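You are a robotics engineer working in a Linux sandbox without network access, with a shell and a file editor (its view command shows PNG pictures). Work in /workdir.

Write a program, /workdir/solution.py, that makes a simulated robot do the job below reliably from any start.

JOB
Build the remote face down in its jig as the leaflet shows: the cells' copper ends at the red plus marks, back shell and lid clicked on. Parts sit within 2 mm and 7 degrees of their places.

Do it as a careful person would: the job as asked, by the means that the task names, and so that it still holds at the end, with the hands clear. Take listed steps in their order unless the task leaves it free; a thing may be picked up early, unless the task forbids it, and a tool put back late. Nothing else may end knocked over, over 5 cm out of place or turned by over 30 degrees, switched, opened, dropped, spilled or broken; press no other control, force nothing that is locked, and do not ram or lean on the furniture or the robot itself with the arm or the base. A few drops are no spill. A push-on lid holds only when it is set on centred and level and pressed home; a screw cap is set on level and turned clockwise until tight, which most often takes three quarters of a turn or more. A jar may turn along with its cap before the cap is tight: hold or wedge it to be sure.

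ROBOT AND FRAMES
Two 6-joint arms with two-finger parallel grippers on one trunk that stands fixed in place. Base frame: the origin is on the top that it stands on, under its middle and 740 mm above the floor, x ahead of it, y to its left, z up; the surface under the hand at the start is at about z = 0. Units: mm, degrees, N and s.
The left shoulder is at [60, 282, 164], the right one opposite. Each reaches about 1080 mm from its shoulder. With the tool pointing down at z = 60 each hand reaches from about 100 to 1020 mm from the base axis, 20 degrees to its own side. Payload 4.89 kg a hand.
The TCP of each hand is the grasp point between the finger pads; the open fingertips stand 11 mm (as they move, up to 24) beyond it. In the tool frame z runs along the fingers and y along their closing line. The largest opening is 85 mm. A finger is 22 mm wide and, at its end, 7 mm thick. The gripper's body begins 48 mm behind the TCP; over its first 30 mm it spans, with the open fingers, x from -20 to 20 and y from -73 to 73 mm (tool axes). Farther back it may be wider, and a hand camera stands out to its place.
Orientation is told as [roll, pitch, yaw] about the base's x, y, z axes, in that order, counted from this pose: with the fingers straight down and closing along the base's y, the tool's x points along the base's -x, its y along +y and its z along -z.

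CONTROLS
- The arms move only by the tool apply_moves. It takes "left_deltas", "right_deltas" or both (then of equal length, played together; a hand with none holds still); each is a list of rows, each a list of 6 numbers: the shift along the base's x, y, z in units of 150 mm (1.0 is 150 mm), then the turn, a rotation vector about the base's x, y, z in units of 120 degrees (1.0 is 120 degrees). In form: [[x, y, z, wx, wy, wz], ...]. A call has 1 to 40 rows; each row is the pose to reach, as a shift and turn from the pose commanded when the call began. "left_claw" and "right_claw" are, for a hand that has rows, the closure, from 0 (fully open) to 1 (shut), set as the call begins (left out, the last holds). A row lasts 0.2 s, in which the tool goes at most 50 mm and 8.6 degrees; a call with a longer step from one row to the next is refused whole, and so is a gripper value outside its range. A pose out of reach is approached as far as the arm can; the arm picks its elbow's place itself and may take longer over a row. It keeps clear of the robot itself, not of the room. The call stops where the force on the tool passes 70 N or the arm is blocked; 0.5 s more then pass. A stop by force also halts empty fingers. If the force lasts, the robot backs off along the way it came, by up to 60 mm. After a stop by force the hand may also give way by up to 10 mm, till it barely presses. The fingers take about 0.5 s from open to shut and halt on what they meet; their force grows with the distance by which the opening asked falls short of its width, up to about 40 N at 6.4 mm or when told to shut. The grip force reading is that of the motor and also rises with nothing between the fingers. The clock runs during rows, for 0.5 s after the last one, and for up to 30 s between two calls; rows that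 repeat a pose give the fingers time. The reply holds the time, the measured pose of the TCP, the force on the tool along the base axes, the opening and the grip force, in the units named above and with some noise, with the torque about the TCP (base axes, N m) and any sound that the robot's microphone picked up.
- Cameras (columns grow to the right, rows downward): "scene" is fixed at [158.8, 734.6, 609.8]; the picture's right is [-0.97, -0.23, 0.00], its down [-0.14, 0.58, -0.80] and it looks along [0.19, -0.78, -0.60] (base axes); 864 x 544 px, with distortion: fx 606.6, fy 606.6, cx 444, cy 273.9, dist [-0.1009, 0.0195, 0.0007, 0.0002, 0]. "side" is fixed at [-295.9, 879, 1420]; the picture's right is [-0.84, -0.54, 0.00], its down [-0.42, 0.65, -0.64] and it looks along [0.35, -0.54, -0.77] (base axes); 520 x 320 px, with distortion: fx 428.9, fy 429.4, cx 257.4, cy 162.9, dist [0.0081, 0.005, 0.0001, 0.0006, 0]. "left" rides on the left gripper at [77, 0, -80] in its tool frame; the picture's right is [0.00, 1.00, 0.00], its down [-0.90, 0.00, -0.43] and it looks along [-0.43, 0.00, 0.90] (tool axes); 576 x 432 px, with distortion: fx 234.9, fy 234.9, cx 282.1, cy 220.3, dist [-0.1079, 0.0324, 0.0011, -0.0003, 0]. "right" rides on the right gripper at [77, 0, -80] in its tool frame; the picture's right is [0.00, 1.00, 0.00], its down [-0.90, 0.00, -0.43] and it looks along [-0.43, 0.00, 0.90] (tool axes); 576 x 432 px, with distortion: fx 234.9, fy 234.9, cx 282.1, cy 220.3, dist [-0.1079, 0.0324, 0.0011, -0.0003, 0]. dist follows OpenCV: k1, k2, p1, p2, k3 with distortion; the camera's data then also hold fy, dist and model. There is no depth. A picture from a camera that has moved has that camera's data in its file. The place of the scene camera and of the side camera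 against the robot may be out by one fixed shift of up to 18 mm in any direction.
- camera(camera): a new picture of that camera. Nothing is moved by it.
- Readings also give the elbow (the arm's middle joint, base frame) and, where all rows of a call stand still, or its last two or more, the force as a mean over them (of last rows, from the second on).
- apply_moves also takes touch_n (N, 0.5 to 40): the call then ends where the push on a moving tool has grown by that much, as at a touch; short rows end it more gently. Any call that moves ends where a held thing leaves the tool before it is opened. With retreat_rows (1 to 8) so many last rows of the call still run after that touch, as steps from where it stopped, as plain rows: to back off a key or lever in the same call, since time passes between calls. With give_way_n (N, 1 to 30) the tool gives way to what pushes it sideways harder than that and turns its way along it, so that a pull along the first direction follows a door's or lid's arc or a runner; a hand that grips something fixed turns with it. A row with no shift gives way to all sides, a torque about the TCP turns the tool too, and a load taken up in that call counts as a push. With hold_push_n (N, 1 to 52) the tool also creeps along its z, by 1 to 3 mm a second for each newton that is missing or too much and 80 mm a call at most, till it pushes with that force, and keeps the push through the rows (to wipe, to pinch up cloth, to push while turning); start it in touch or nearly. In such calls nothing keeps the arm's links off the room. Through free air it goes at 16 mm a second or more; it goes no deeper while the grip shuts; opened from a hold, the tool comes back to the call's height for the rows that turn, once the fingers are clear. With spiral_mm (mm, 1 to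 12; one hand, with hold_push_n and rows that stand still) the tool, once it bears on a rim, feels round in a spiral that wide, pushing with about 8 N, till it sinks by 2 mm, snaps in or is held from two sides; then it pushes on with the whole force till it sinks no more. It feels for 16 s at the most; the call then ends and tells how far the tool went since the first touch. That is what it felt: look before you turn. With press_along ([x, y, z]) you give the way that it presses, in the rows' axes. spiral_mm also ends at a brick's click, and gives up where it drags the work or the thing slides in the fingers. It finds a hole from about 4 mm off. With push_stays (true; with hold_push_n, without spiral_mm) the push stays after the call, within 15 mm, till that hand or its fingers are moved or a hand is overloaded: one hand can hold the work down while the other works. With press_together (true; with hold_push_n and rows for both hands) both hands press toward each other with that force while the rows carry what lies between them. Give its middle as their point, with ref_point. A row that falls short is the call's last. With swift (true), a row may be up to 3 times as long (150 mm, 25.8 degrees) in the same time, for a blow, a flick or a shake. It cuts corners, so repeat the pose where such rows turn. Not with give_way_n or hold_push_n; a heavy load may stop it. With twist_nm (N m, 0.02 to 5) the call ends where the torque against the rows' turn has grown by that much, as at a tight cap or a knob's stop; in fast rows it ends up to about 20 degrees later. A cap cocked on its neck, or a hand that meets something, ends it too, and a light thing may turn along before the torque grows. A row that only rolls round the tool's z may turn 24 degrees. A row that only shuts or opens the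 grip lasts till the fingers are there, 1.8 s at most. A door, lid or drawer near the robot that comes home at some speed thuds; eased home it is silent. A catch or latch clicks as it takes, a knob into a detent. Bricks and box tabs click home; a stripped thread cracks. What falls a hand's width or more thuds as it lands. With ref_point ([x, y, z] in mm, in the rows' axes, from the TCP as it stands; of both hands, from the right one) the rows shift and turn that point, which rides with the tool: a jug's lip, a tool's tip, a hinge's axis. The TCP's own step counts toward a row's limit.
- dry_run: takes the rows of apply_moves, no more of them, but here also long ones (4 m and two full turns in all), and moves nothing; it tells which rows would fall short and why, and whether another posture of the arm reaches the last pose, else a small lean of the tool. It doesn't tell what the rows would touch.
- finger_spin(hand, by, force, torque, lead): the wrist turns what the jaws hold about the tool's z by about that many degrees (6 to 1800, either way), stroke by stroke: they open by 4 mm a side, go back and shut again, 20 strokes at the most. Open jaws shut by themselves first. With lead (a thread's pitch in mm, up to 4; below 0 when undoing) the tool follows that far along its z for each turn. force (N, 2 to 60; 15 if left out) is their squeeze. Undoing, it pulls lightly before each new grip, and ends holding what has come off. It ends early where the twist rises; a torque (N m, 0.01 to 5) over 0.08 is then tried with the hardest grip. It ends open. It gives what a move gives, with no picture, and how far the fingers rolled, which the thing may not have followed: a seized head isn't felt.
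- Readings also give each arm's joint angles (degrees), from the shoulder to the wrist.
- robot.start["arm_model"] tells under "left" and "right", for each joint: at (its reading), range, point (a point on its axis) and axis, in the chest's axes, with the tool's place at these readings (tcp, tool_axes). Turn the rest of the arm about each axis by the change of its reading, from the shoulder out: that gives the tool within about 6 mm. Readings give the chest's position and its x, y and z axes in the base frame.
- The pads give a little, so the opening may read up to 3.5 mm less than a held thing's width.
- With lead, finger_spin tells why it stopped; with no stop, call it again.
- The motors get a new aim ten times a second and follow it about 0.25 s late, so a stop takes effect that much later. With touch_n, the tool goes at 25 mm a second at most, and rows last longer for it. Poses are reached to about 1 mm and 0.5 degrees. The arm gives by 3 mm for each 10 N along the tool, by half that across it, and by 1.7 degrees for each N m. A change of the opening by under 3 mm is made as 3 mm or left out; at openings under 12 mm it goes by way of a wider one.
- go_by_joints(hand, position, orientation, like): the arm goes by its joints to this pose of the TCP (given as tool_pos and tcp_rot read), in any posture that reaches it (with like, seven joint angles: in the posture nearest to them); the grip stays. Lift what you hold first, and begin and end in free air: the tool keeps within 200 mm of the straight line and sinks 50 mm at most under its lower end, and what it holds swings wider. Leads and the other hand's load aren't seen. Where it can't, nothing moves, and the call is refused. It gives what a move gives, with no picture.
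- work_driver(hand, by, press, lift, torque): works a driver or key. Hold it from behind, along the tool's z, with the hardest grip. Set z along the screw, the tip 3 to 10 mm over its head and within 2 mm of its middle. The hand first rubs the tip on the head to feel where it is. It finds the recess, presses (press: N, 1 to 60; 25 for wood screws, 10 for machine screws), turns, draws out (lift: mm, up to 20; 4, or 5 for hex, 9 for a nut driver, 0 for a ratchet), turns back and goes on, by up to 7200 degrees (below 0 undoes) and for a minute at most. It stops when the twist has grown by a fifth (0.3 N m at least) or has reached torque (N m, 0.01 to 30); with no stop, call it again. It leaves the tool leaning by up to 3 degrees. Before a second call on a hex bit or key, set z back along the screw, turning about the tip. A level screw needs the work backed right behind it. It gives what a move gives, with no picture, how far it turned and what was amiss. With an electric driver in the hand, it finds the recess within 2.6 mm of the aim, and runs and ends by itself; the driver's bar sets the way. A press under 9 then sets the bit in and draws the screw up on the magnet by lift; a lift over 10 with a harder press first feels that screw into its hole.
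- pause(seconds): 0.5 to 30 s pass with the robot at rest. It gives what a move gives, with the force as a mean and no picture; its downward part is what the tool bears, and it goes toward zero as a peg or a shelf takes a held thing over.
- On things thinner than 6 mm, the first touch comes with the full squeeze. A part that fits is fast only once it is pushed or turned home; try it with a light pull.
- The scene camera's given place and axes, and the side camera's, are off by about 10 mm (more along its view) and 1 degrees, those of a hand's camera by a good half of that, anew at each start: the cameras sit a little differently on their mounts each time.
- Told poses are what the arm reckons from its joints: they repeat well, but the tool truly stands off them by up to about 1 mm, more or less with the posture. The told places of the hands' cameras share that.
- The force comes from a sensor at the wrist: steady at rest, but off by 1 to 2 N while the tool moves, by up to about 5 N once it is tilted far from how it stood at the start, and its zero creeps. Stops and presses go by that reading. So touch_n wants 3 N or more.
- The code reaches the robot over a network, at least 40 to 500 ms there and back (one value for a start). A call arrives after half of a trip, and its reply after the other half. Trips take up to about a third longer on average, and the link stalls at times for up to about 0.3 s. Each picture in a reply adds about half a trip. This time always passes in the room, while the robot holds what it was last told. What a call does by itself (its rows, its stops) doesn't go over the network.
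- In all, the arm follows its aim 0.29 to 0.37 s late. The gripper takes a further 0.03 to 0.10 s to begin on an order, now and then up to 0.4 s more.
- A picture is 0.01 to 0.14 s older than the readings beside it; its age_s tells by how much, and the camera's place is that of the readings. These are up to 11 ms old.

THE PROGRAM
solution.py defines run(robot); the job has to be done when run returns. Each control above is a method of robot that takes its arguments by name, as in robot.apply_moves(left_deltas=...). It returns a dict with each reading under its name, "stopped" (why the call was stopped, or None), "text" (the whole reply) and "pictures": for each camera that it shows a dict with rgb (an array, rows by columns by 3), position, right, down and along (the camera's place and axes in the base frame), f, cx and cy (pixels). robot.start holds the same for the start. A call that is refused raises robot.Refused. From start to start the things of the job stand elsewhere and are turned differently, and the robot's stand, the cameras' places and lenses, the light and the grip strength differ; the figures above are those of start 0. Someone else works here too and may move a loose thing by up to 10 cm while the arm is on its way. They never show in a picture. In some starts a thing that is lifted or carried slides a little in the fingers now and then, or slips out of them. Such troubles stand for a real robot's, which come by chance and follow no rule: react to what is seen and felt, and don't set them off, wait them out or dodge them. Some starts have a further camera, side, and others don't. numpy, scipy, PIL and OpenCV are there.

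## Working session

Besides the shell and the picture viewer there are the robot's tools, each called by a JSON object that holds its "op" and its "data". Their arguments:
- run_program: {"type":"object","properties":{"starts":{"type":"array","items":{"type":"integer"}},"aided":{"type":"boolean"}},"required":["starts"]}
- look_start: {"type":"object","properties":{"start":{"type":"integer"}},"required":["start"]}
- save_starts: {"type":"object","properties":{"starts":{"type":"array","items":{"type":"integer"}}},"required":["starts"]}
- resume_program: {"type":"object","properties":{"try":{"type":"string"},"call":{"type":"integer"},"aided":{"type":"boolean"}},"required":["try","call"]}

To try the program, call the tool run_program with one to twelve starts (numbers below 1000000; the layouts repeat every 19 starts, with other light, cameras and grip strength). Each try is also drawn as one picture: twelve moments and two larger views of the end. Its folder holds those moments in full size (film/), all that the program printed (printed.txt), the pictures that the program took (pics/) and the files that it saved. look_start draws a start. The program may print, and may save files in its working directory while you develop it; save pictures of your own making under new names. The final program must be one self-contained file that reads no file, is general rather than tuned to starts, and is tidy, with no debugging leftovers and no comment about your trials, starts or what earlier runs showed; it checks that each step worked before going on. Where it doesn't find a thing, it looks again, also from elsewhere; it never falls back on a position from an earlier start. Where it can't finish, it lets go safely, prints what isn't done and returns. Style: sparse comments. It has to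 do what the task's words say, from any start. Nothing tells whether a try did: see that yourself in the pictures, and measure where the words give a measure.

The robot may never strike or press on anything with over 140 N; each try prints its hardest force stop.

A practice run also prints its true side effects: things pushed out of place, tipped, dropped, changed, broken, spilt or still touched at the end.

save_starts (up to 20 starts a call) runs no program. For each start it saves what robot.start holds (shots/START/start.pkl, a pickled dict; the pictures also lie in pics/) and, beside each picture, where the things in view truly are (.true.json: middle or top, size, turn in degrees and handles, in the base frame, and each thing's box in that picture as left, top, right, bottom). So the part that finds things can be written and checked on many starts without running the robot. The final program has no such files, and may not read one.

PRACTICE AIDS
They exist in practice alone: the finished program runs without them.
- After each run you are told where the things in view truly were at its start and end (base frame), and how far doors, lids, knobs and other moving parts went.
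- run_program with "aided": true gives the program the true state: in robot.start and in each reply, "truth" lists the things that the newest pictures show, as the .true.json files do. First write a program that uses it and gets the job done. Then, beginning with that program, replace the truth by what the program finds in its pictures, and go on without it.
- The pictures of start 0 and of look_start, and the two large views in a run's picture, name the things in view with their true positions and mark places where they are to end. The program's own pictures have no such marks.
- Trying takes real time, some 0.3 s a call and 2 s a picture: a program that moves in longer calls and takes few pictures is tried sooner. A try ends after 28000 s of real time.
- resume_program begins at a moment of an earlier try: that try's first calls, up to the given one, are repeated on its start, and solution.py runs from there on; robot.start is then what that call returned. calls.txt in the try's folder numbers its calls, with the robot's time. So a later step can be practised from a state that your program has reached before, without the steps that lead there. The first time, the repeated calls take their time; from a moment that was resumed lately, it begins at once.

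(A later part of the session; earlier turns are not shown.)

{"op": "run_program", "data": {"starts": [5711,5713,5715,5710,5718,5703,5712,5716]}}

```text
start 5711: the program ran to its end; ended at 557 s after 323 calls; force stops 0; side effects: none; picture: runs/040_start5711/film.png
truly, at the start (base frame, mm): display middle [291.0, 277.0, 19.0], turned -114.0 degrees; key mat middle [323.0, 347.0, 20.0], turned -114.0 degrees; orange power button middle [350.0, 406.0, 21.0], turned -114.0 degrees; red window middle [166.0, 54.0, 6.0], turned 103.0 degrees; circuit board middle [373.0, 275.0, 22.0], turned -114.0 degrees; contact plate middle [434.0, -150.0, 5.0], turned 114.0 degrees; small black cell middle [272.0, -236.0, 19.0], turned -96.0 degrees; small black cell middle [263.0, -320.0, 19.0], turned -96.0 degrees; back shell middle [350.0, -219.0, 19.0], turned -96.0 degrees; battery lid middle [548.0, -307.0, 6.0], turned -97.0 degrees; leaflet middle [577.0, -24.0, 133.0], turned -89.0 degrees; front shell middle [278.0, 5.0, 14.0], turned -90.0 degrees; left parts board middle [341.0, 301.0, 9.0], turned -114.0 degrees; right parts board middle [306.0, -259.0, 14.0], turned -96.0 degrees
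truly, at the end (base frame, mm): display middle [278.0, -40.0, 13.0], turned -90.0 degrees; key mat middle [278.0, 37.0, 11.0], turned -90.0 degrees; orange power button middle [278.0, -4.0, 12.0], turned -90.0 degrees; red window middle [278.0, -69.0, 17.0], turned -90.0 degrees; circuit board middle [278.0, 5.0, 21.0], turned -90.0 degrees; contact plate middle [279.0, 73.0, 26.0], turned 90.0 degrees; small black cell middle [269.0, 50.0, 26.0], turned 90.0 degrees; small black cell middle [288.0, 49.0, 26.0], turned -90.0 degrees; back shell middle [278.0, 5.0, 23.0], turned -90.0 degrees; battery lid middle [278.0, 51.0, 28.0], turned -90.0 degrees

start 5713: the program ran to its end; ended at 1080 s after 581 calls; force stops 0; side effects: w remote board is still touched; picture: runs/040_start5713/film.png
truly, at the start (base frame, mm): display middle [235.0, 194.0, 19.0], turned -88.0 degrees; key mat middle [233.0, 271.0, 20.0], turned -88.0 degrees; orange power button middle [231.0, 336.0, 21.0], turned -88.0 degrees; red window middle [378.0, -12.0, 6.0], turned 23.0 degrees; circuit board middle [309.0, 228.0, 22.0], turned -88.0 degrees; small black cell middle [219.0, -295.0, 19.0], turned -95.0 degrees; small black cell middle [212.0, -380.0, 19.0], turned -95.0 degrees; back shell middle [297.0, -277.0, 19.0], turned -95.0 degrees; battery lid middle [440.0, -308.0, 6.0], turned -1.0 degrees; leaflet middle [553.0, 11.0, 133.0], turned -99.0 degrees; left parts board middle [269.0, 237.0, 9.0], turned -88.0 degrees; right parts board middle [253.0, -318.0, 14.0], turned -95.0 degrees; front shell middle [228.0, 5.0, 14.0], turned -90.0 degrees
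truly, at the end (base frame, mm): display middle [227.0, -40.0, 13.0], turned -90.0 degrees; key mat middle [227.0, 36.0, 11.0], turned -90.0 degrees; orange power button middle [227.0, -4.0, 12.0], turned -90.0 degrees; red window middle [231.0, -67.0, 18.0], turned -94.0 degrees; circuit board middle [52.0, -148.0, 677.0], turned -129.0 degrees; contact plate middle [147.0, -80.0, 5.0], turned 173.0 degrees; small black cell middle [219.0, -295.0, 19.0], turned -95.0 degrees; small black cell middle [212.0, -380.0, 19.0], turned -95.0 degrees; back shell middle [297.0, -277.0, 19.0], turned -95.0 degrees; battery lid middle [440.0, -308.0, 6.0], turned -1.0 degrees
Not done (circuit board: the right arm has no free way): circuit board, back shell, contact plate, cell, cell, battery lid

start 5715: the program ran to its end; ended at 684 s after 355 calls; force stops 0; side effects: none; picture: runs/040_start5715/film.png
truly, at the start (base frame, mm): display middle [186.0, 232.0, 19.0], turned -87.0 degrees; key mat middle [182.0, 309.0, 20.0], turned -87.0 degrees; orange power button middle [179.0, 374.0, 21.0], turned -87.0 degrees; red window middle [319.0, -170.0, 6.0], turned 96.0 degrees; circuit board middle [259.0, 268.0, 22.0], turned -87.0 degrees; contact plate middle [435.0, -33.0, 5.0], turned 112.0 degrees; small black cell middle [258.0, -332.0, 19.0], turned -71.0 degrees; small black cell middle [285.0, -412.0, 19.0], turned -71.0 degrees; back shell middle [321.0, -284.0, 19.0], turned -71.0 degrees; battery lid middle [407.0, -454.0, 10.0], turned 55.0 degrees; leaflet middle [577.0, -41.0, 133.0], turned -89.0 degrees; right parts board middle [298.0, -339.0, 14.0], turned -71.0 degrees; left parts board middle [219.0, 275.0, 9.0],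 turned -87.0 degrees; front shell middle [228.0, -45.0, 14.0], turned -90.0 degrees
truly, at the end (base frame, mm): display middle [229.0, -90.0, 13.0], turned -90.0 degrees; key mat middle [229.0, -13.0, 11.0], turned -90.0 degrees; orange power button middle [229.0, -54.0, 12.0], turned -90.0 degrees; circuit board middle [229.0, -44.0, 21.0], turned -90.0 degrees; contact plate middle [228.0, 24.0, 26.0], turned 90.0 degrees; small black cell middle [238.0, 0.0, 26.0], turned -90.0 degrees; small black cell middle [219.0, -1.0, 26.0], turned 90.0 degrees; back shell middle [228.0, -45.0, 23.0], turned -90.0 degrees; battery lid middle [229.0, 2.0, 28.0], turned -90.0 degrees

start 5710: the program ran to its end; ended at 794 s after 415 calls; force stops 0; side effects: none; picture: runs/040_start5710/film.png
truly, at the start (base frame, mm): display middle [283.0, 167.0, 19.0], turned -90.0 degrees; key mat middle [283.0, 244.0, 20.0], turned -90.0 degrees; orange power button middle [282.0, 309.0, 21.0], turned -90.0 degrees; circuit board middle [358.0, 199.0, 22.0], turned -90.0 degrees; contact plate middle [396.0, -263.0, 5.0], turned 171.0 degrees; small black cell middle [203.0, -333.0, 19.0], turned -82.0 degrees; small black cell middle [214.0, -418.0, 19.0], turned -82.0 degrees; back shell middle [275.0, -299.0, 19.0], turned -82.0 degrees; battery lid middle [567.0, -414.0, 6.0], turned -140.0 degrees; leaflet middle [585.0, -12.0, 133.0], turned -91.0 degrees; left parts board middle [318.0, 209.0, 9.0], turned -90.0 degrees; front shell middle [278.0, -45.0, 14.0], turned -90.0 degrees; right parts board middle [241.0, -348.0, 14.0], turned -82.0 degrees
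truly, at the end (base frame, mm): display middle [278.0, -90.0, 13.0], turned -89.0 degrees; key mat middle [278.0, -13.0, 11.0], turned -90.0 degrees; orange power button middle [278.0, -54.0, 12.0], turned -90.0 degrees; circuit board middle [278.0, -44.0, 21.0], turned -90.0 degrees; contact plate middle [278.0, 23.0, 26.0], turned 90.0 degrees; small black cell middle [287.0, -1.0, 26.0], turned -90.0 degrees; small black cell middle [269.0, -1.0, 26.0], turned 91.0 degrees; back shell middle [278.0, -45.0, 23.0], turned -90.0 degrees; battery lid middle [278.0, 2.0, 28.0], turned -90.0 degrees

start 5718: the program ran to its end; ended at 1348 s after 679 calls; force stops 0; side effects: none; picture: runs/040_start5718/film.png
truly, at the start (base frame, mm): display middle [244.0, 214.0, 19.0], turned -69.0 degrees; key mat middle [217.0, 286.0, 20.0], turned -69.0 degrees; orange power button middle [194.0, 347.0, 21.0], turned -69.0 degrees; red window middle [349.0, 177.0, 14.0], turned 157.0 degrees; circuit board middle [303.0, 271.0, 22.0], turned -69.0 degrees; contact plate middle [254.0, -110.0, 12.0], turned 38.0 degrees; small black cell middle [268.0, -230.0, 19.0], turned -90.0 degrees; small black cell middle [267.0, -315.0, 19.0], turned -90.0 degrees; back shell middle [343.0, -205.0, 19.0], turned -90.0 degrees; battery lid middle [336.0, -473.0, 6.0], turned 179.0 degrees; leaflet middle [521.0, 87.0, 133.0], turned -90.0 degrees; right parts board middle [303.0, -250.0, 14.0], turned -90.0 degrees; front shell middle [228.0, 5.0, 14.0], turned -90.0 degrees; left parts board middle [262.0, 266.0, 9.0], turned -69.0 degrees
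truly, at the end (base frame, mm): display middle [228.0, -40.0, 13.0], turned -90.0 degrees; key mat middle [228.0, 36.0, 11.0], turned -90.0 degrees; red window middle [228.0, -69.0, 17.0], turned -90.0 degrees; circuit board middle [228.0, 6.0, 21.0], turned -90.0 degrees; contact plate middle [228.0, 74.0, 26.0], turned 90.0 degrees; small black cell middle [237.0, 50.0, 26.0], turned -90.0 degrees; small black cell middle [219.0, 49.0, 26.0], turned 90.0 degrees; back shell middle [228.0, 5.0, 23.0], turned -90.0 degrees; battery lid middle [228.0, 52.0, 28.0], turned -91.0 degrees

start 5703: the program ran to its end; ended at 506 s after 323 calls; force stops 0; side effects: none; picture: runs/040_start5703/film.png
truly, at the start (base frame, mm): display middle [188.0, 248.0, 19.0], turned -89.0 degrees; key mat middle [187.0, 325.0, 20.0], turned -89.0 degrees; orange power button middle [186.0, 390.0, 21.0], turned -89.0 degrees; red window middle [419.0, 367.0, 6.0], turned -7.0 degrees; circuit board middle [262.0, 281.0, 22.0], turned -89.0 degrees; contact plate middle [390.0, -11.0, 5.0], turned -104.0 degrees; small black cell middle [302.0, -195.0, 19.0], turned -90.0 degrees; small black cell middle [302.0, -280.0, 19.0], turned -90.0 degrees; back shell middle [438.0, -251.0, 15.0], turned -78.0 degrees; battery lid middle [446.0, -405.0, 6.0], turned -69.0 degrees; leaflet middle [580.0, 100.0, 133.0], turned -104.0 degrees; right parts board middle [338.0, -215.0, 14.0], turned -90.0 degrees; front shell middle [278.0, 55.0, 14.0], turned -90.0 degrees
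truly, at the end (base frame, mm): display middle [278.0, 11.0, 13.0], turned -90.0 degrees; key mat middle [278.0, 86.0, 11.0], turned -90.0 degrees; orange power button middle [278.0, 46.0, 12.0], turned -91.0 degrees; red window middle [278.0, -18.0, 17.0], turned -89.0 degrees; circuit board middle [279.0, 55.0, 21.0], turned -90.0 degrees; back shell middle [278.0, 55.0, 23.0], turned -90.0 degrees; battery lid middle [278.0, 102.0, 28.0], turned -90.0 degrees

start 5712: the program ran to its end; ended at 745 s after 381 calls; force stops 0; side effects: none; picture: runs/040_start5712/film.png
truly, at the start (base frame, mm): display middle [223.0, 167.0, 19.0], turned -100.0 degrees; key mat middle [236.0, 243.0, 20.0], turned -100.0 degrees; orange power button middle [247.0, 307.0, 21.0], turned -100.0 degrees; red window middle [328.0, 59.0, 2.0], turned 93.0 degrees; circuit board middle [303.0, 186.0, 22.0], turned -100.0 degrees; small black cell middle [326.0, -323.0, 19.0], turned -98.0 degrees; small black cell middle [313.0, -407.0, 19.0], turned -98.0 degrees; back shell middle [404.0, -309.0, 19.0], turned -98.0 degrees; battery lid middle [380.0, -579.0, 6.0], turned 104.0 degrees; leaflet middle [596.0, -42.0, 133.0], turned -95.0 degrees; right parts board middle [358.0, -348.0, 14.0], turned -98.0 degrees; left parts board middle [265.0, 202.0, 9.0], turned -100.0 degrees; front shell middle [278.0, -95.0, 14.0], turned -90.0 degrees
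truly, at the end (base frame, mm): display middle [279.0, -140.0, 13.0], turned -90.0 degrees; key mat middle [279.0, -64.0, 11.0], turned -90.0 degrees; orange power button middle [279.0, -104.0, 12.0], turned -90.0 degrees; red window middle [279.0, -169.0, 17.0], turned -90.0 degrees; circuit board middle [279.0, -94.0, 21.0], turned -90.0 degrees; contact plate middle [278.0, -27.0, 26.0], turned -90.0 degrees; small black cell middle [288.0, -51.0, 26.0], turned -90.0 degrees; small black cell middle [269.0, -51.0, 26.0], turned 90.0 degrees; back shell middle [278.0, -95.0, 23.0], turned -90.0 degrees; battery lid middle [278.0, -49.0, 28.0], turned -91.0 degrees

start 5716: the program ran to its end; ended at 987 s after 616 calls; force stops 0; side effects: none; picture: runs/040_start5716/film.png
truly, at the start (base frame, mm): display middle [187.0, 164.0, 19.0], turned -98.0 degrees; key mat middle [198.0, 241.0, 20.0], turned -98.0 degrees; orange power button middle [208.0, 305.0, 21.0], turned -98.0 degrees; red window middle [438.0, 353.0, 6.0], turned 102.0 degrees; circuit board middle [266.0, 186.0, 22.0], turned -98.0 degrees; small black cell middle [254.0, -287.0, 19.0], turned -85.0 degrees; small black cell middle [261.0, -372.0, 19.0], turned -85.0 degrees; back shell middle [327.0, -256.0, 19.0], turned -85.0 degrees; battery lid middle [389.0, -442.0, 8.0], turned -66.0 degrees; leaflet middle [563.0, -140.0, 133.0], turned -73.0 degrees; right parts board middle [291.0, -304.0, 14.0], turned -85.0 degrees; front shell middle [278.0, -45.0, 14.0], turned -90.0 degrees
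truly, at the end (base frame, mm): display middle [278.0, -90.0, 13.0], turned -90.0 degrees; circuit board middle [278.0, -44.0, 21.0], turned -90.0 degrees; contact plate middle [301.0, -487.0, 2.0], turned -3.0 degrees; small black cell middle [254.0, -287.0, 19.0], turned -85.0 degrees; small black cell middle [261.0, -372.0, 19.0], turned -85.0 degrees; back shell middle [278.0, -45.0, 23.0], turned -90.0 degrees; battery lid middle [389.0, -442.0, 8.0], turned -66.0 degrees
Not done (contact plate: something is in the way of the fingers): contact plate, cell, cell, battery lid
```

```bash
cd /workdir; ls runs/040_start5713 runs/040_start5713/film; cat runs/040_start5713/printed.txt; ls runs/040_start5713/pics | grep png | tr '\n' ' '; echo; wc -l runs/040_start5713/calls.txt; tail -150 runs/040_start5713/calls.txt | cut -c1-220
```

```text
runs/040_start5713:
calls.txt
film
film.png
pics
printed.txt
solution.py

runs/040_start5713/film:
00_0s.png
01_38s.png
02_67s.png
03_132s.png
04_195s.png
05_244s.png
06_353s.png
07_436s.png
08_605s.png
09_836s.png
10_932s.png
11_1080s.png
Not done (circuit board: the right arm has no free way): circuit board, back shell, contact plate, cell, cell, battery lid
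000_left.png 000_right.png 000_scene.png 000_side.png 010_right.png 012_right.png 015_right.png 018_right.png 022_right.png 025_right.png 028_right.png 032_right.png 035_right.png 040_left.png 043_left.png 045_left.png 048_left.png 052_left.png 055_left.png 058_left.png 062_left.png 065_left.png 070_left.png 074_left.png 080_left.png 083_left.png 094_left.png 100_right.png 104_right.png 109_right.png 112_right.png 123_right.png 127_right.png 131_right.png 137_right.png 139_right.png 150_right.png 154_right.png 158_right.png 164_right.png 166_right.png 177_right.png 181_right.png 185_right.png 190_right.png 193_right.png 198_right.png 204_right.png 209_right.png 215_right.png 221_right.png 227_right.png 232_right.png 238_right.png 243_right.png 250_right.png 255_right.png 261_right.png 266_right.png 272_right.png 278_right.png 283_right.png 289_right.png 294_right.png 300_right.png 306_right.png 311_right.png 317_right.png 322_right.png 328_right.png 334_right.png 339_right.png 345_right.png 350_right.png 355_right.png 362_right.png 367_right.png 372_right.png 378_right.png 383_right.png 389_right.png 394_right.png 400_right.png 405_right.png 410_right.png 417_right.png 422_right.png 427_right.png 432_right.png 438_right.png 444_right.png 449_right.png 454_right.png 460_right.png 465_right.png 471_right.png 476_right.png 482_right.png 487_right.png 492_right.png 498_right.png 503_right.png 509_right.png 514_right.png 519_right.png 525_right.png 531_right.png 536_right.png 541_right.png 546_right.png 552_right.png 558_right.png 563_right.png 568_right.png 573_right.png 579_right.png 585_right.png 590_right.png 595_right.png 600_right.png 606_right.png 611_right.png 617_right.png 622_right.png 627_right.png 
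581 runs/040_start5713/calls.txt
432 788.7 s apply_moves
433 794.3 s apply_moves
434 795.5 s apply_moves
435 795.6 s camera
436 797.0 s apply_moves
437 798.4 s apply_moves
438 804.0 s apply_moves
439 805.1 s apply_moves
440 805.2 s camera
441 806.7 s apply_moves
442 808.1 s apply_moves
443 813.6 s apply_moves
444 814.8 s apply_moves
445 814.9 s camera
446 816.2 s apply_moves
447 817.5 s apply_moves
448 823.1 s apply_moves
449 824.4 s apply_moves
450 825.5 s apply_moves
451 825.6 s camera
452 827.0 s apply_moves
453 828.2 s apply_moves
454 833.8 s apply_moves
455 834.9 s apply_moves
456 835.0 s camera
457 836.4 s apply_moves
458 837.8 s apply_moves
459 843.4 s apply_moves
460 844.5 s apply_moves
461 844.6 s camera
462 846.1 s apply_moves
463 847.6 s apply_moves
464 853.1 s apply_moves
465 854.3 s apply_moves
466 854.4 s camera
467 855.8 s apply_moves
468 857.2 s apply_moves
469 862.8 s apply_moves
470 863.9 s apply_moves
471 864.0 s camera
472 865.4 s apply_moves
473 866.8 s apply_moves
474 872.4 s apply_moves
475 873.6 s apply_moves
476 874.7 s apply_moves
477 874.8 s camera
478 876.2 s apply_moves
479 877.6 s apply_moves
480 883.2 s apply_moves
481 884.3 s apply_moves
482 884.5 s camera
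483 885.8 s apply_moves
484 887.0 s apply_moves
485 892.6 s apply_moves
486 893.8 s apply_moves
487 893.9 s camera
488 895.3 s apply_moves
489 896.5 s apply_moves
490 902.1 s apply_moves
491 903.2 s apply_moves
492 903.4 s camera
493 904.7 s apply_moves
494 905.9 s apply_moves
495 911.5 s apply_moves
496 912.6 s apply_moves
497 912.7 s camera
498 914.1 s apply_moves
499 915.5 s apply_moves
500 921.1 s apply_moves
501 922.3 s apply_moves
502 923.5 s apply_moves
503 923.6 s camera
504 925.1 s apply_moves
505 926.5 s apply_moves
506 932.0 s apply_moves
507 933.1 s apply_moves
508 933.3 s camera
509 934.7 s apply_moves
510 936.0 s apply_moves
511 941.6 s apply_moves
512 942.7 s apply_moves
513 942.9 s camera
514 944.3 s apply_moves
515 945.6 s apply_moves
516 951.2 s apply_moves
517 952.3 s apply_moves
518 952.5 s camera
519 953.9 s apply_moves
520 955.2 s apply_moves
521 960.8 s apply_moves
522 961.9 s apply_moves
523 962.0 s camera
524 963.4 s apply_moves
525 964.7 s apply_moves
526 970.3 s apply_moves
527 971.5 s apply_moves
528 972.7 s apply_moves
529 972.8 s camera
530 974.2 s apply_moves
531 975.5 s apply_moves
532 981.0 s apply_moves
533 982.1 s apply_moves
534 982.2 s camera
535 983.6 s apply_moves
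536 985.0 s apply_moves
537 990.5 s apply_moves
538 991.7 s apply_moves
539 991.8 s camera
540 993.2 s apply_moves
541 994.5 s apply_moves
542 1000.1 s apply_moves
543 1001.2 s apply_moves
544 1001.3 s camera
545 1002.7 s apply_moves
546 1004.1 s apply_moves
547 1009.6 s apply_moves
548 1010.8 s apply_moves
549 1010.9 s camera
550 1012.4 s apply_moves
551 1013.6 s apply_moves
552 1019.2 s apply_moves
553 1020.5 s apply_moves
554 1021.6 s apply_moves
555 1021.7 s camera
556 1023.2 s apply_moves
557 1024.5 s apply_moves
558 1030.1 s apply_moves
559 1031.2 s apply_moves
560 1031.3 s camera
561 1032.7 s apply_moves
562 1034.2 s apply_moves
563 1039.8 s apply_moves
564 1040.9 s apply_moves
565 1041.0 s camera
566 1042.5 s apply_moves
567 1044.1 s apply_moves
568 1049.6 s apply_moves
569 1050.8 s apply_moves
570 1050.9 s camera
571 1052.3 s apply_moves
572 1053.8 s apply_moves
573 1059.4 s apply_moves
574 1060.5 s apply_moves
575 1060.7 s camera
576 1062.1 s apply_moves
577 1063.6 s apply_moves
578 1069.1 s apply_moves
579 1070.4 s apply_moves
580 1071.7 s apply_moves
581 1079.5 s apply_moves
```

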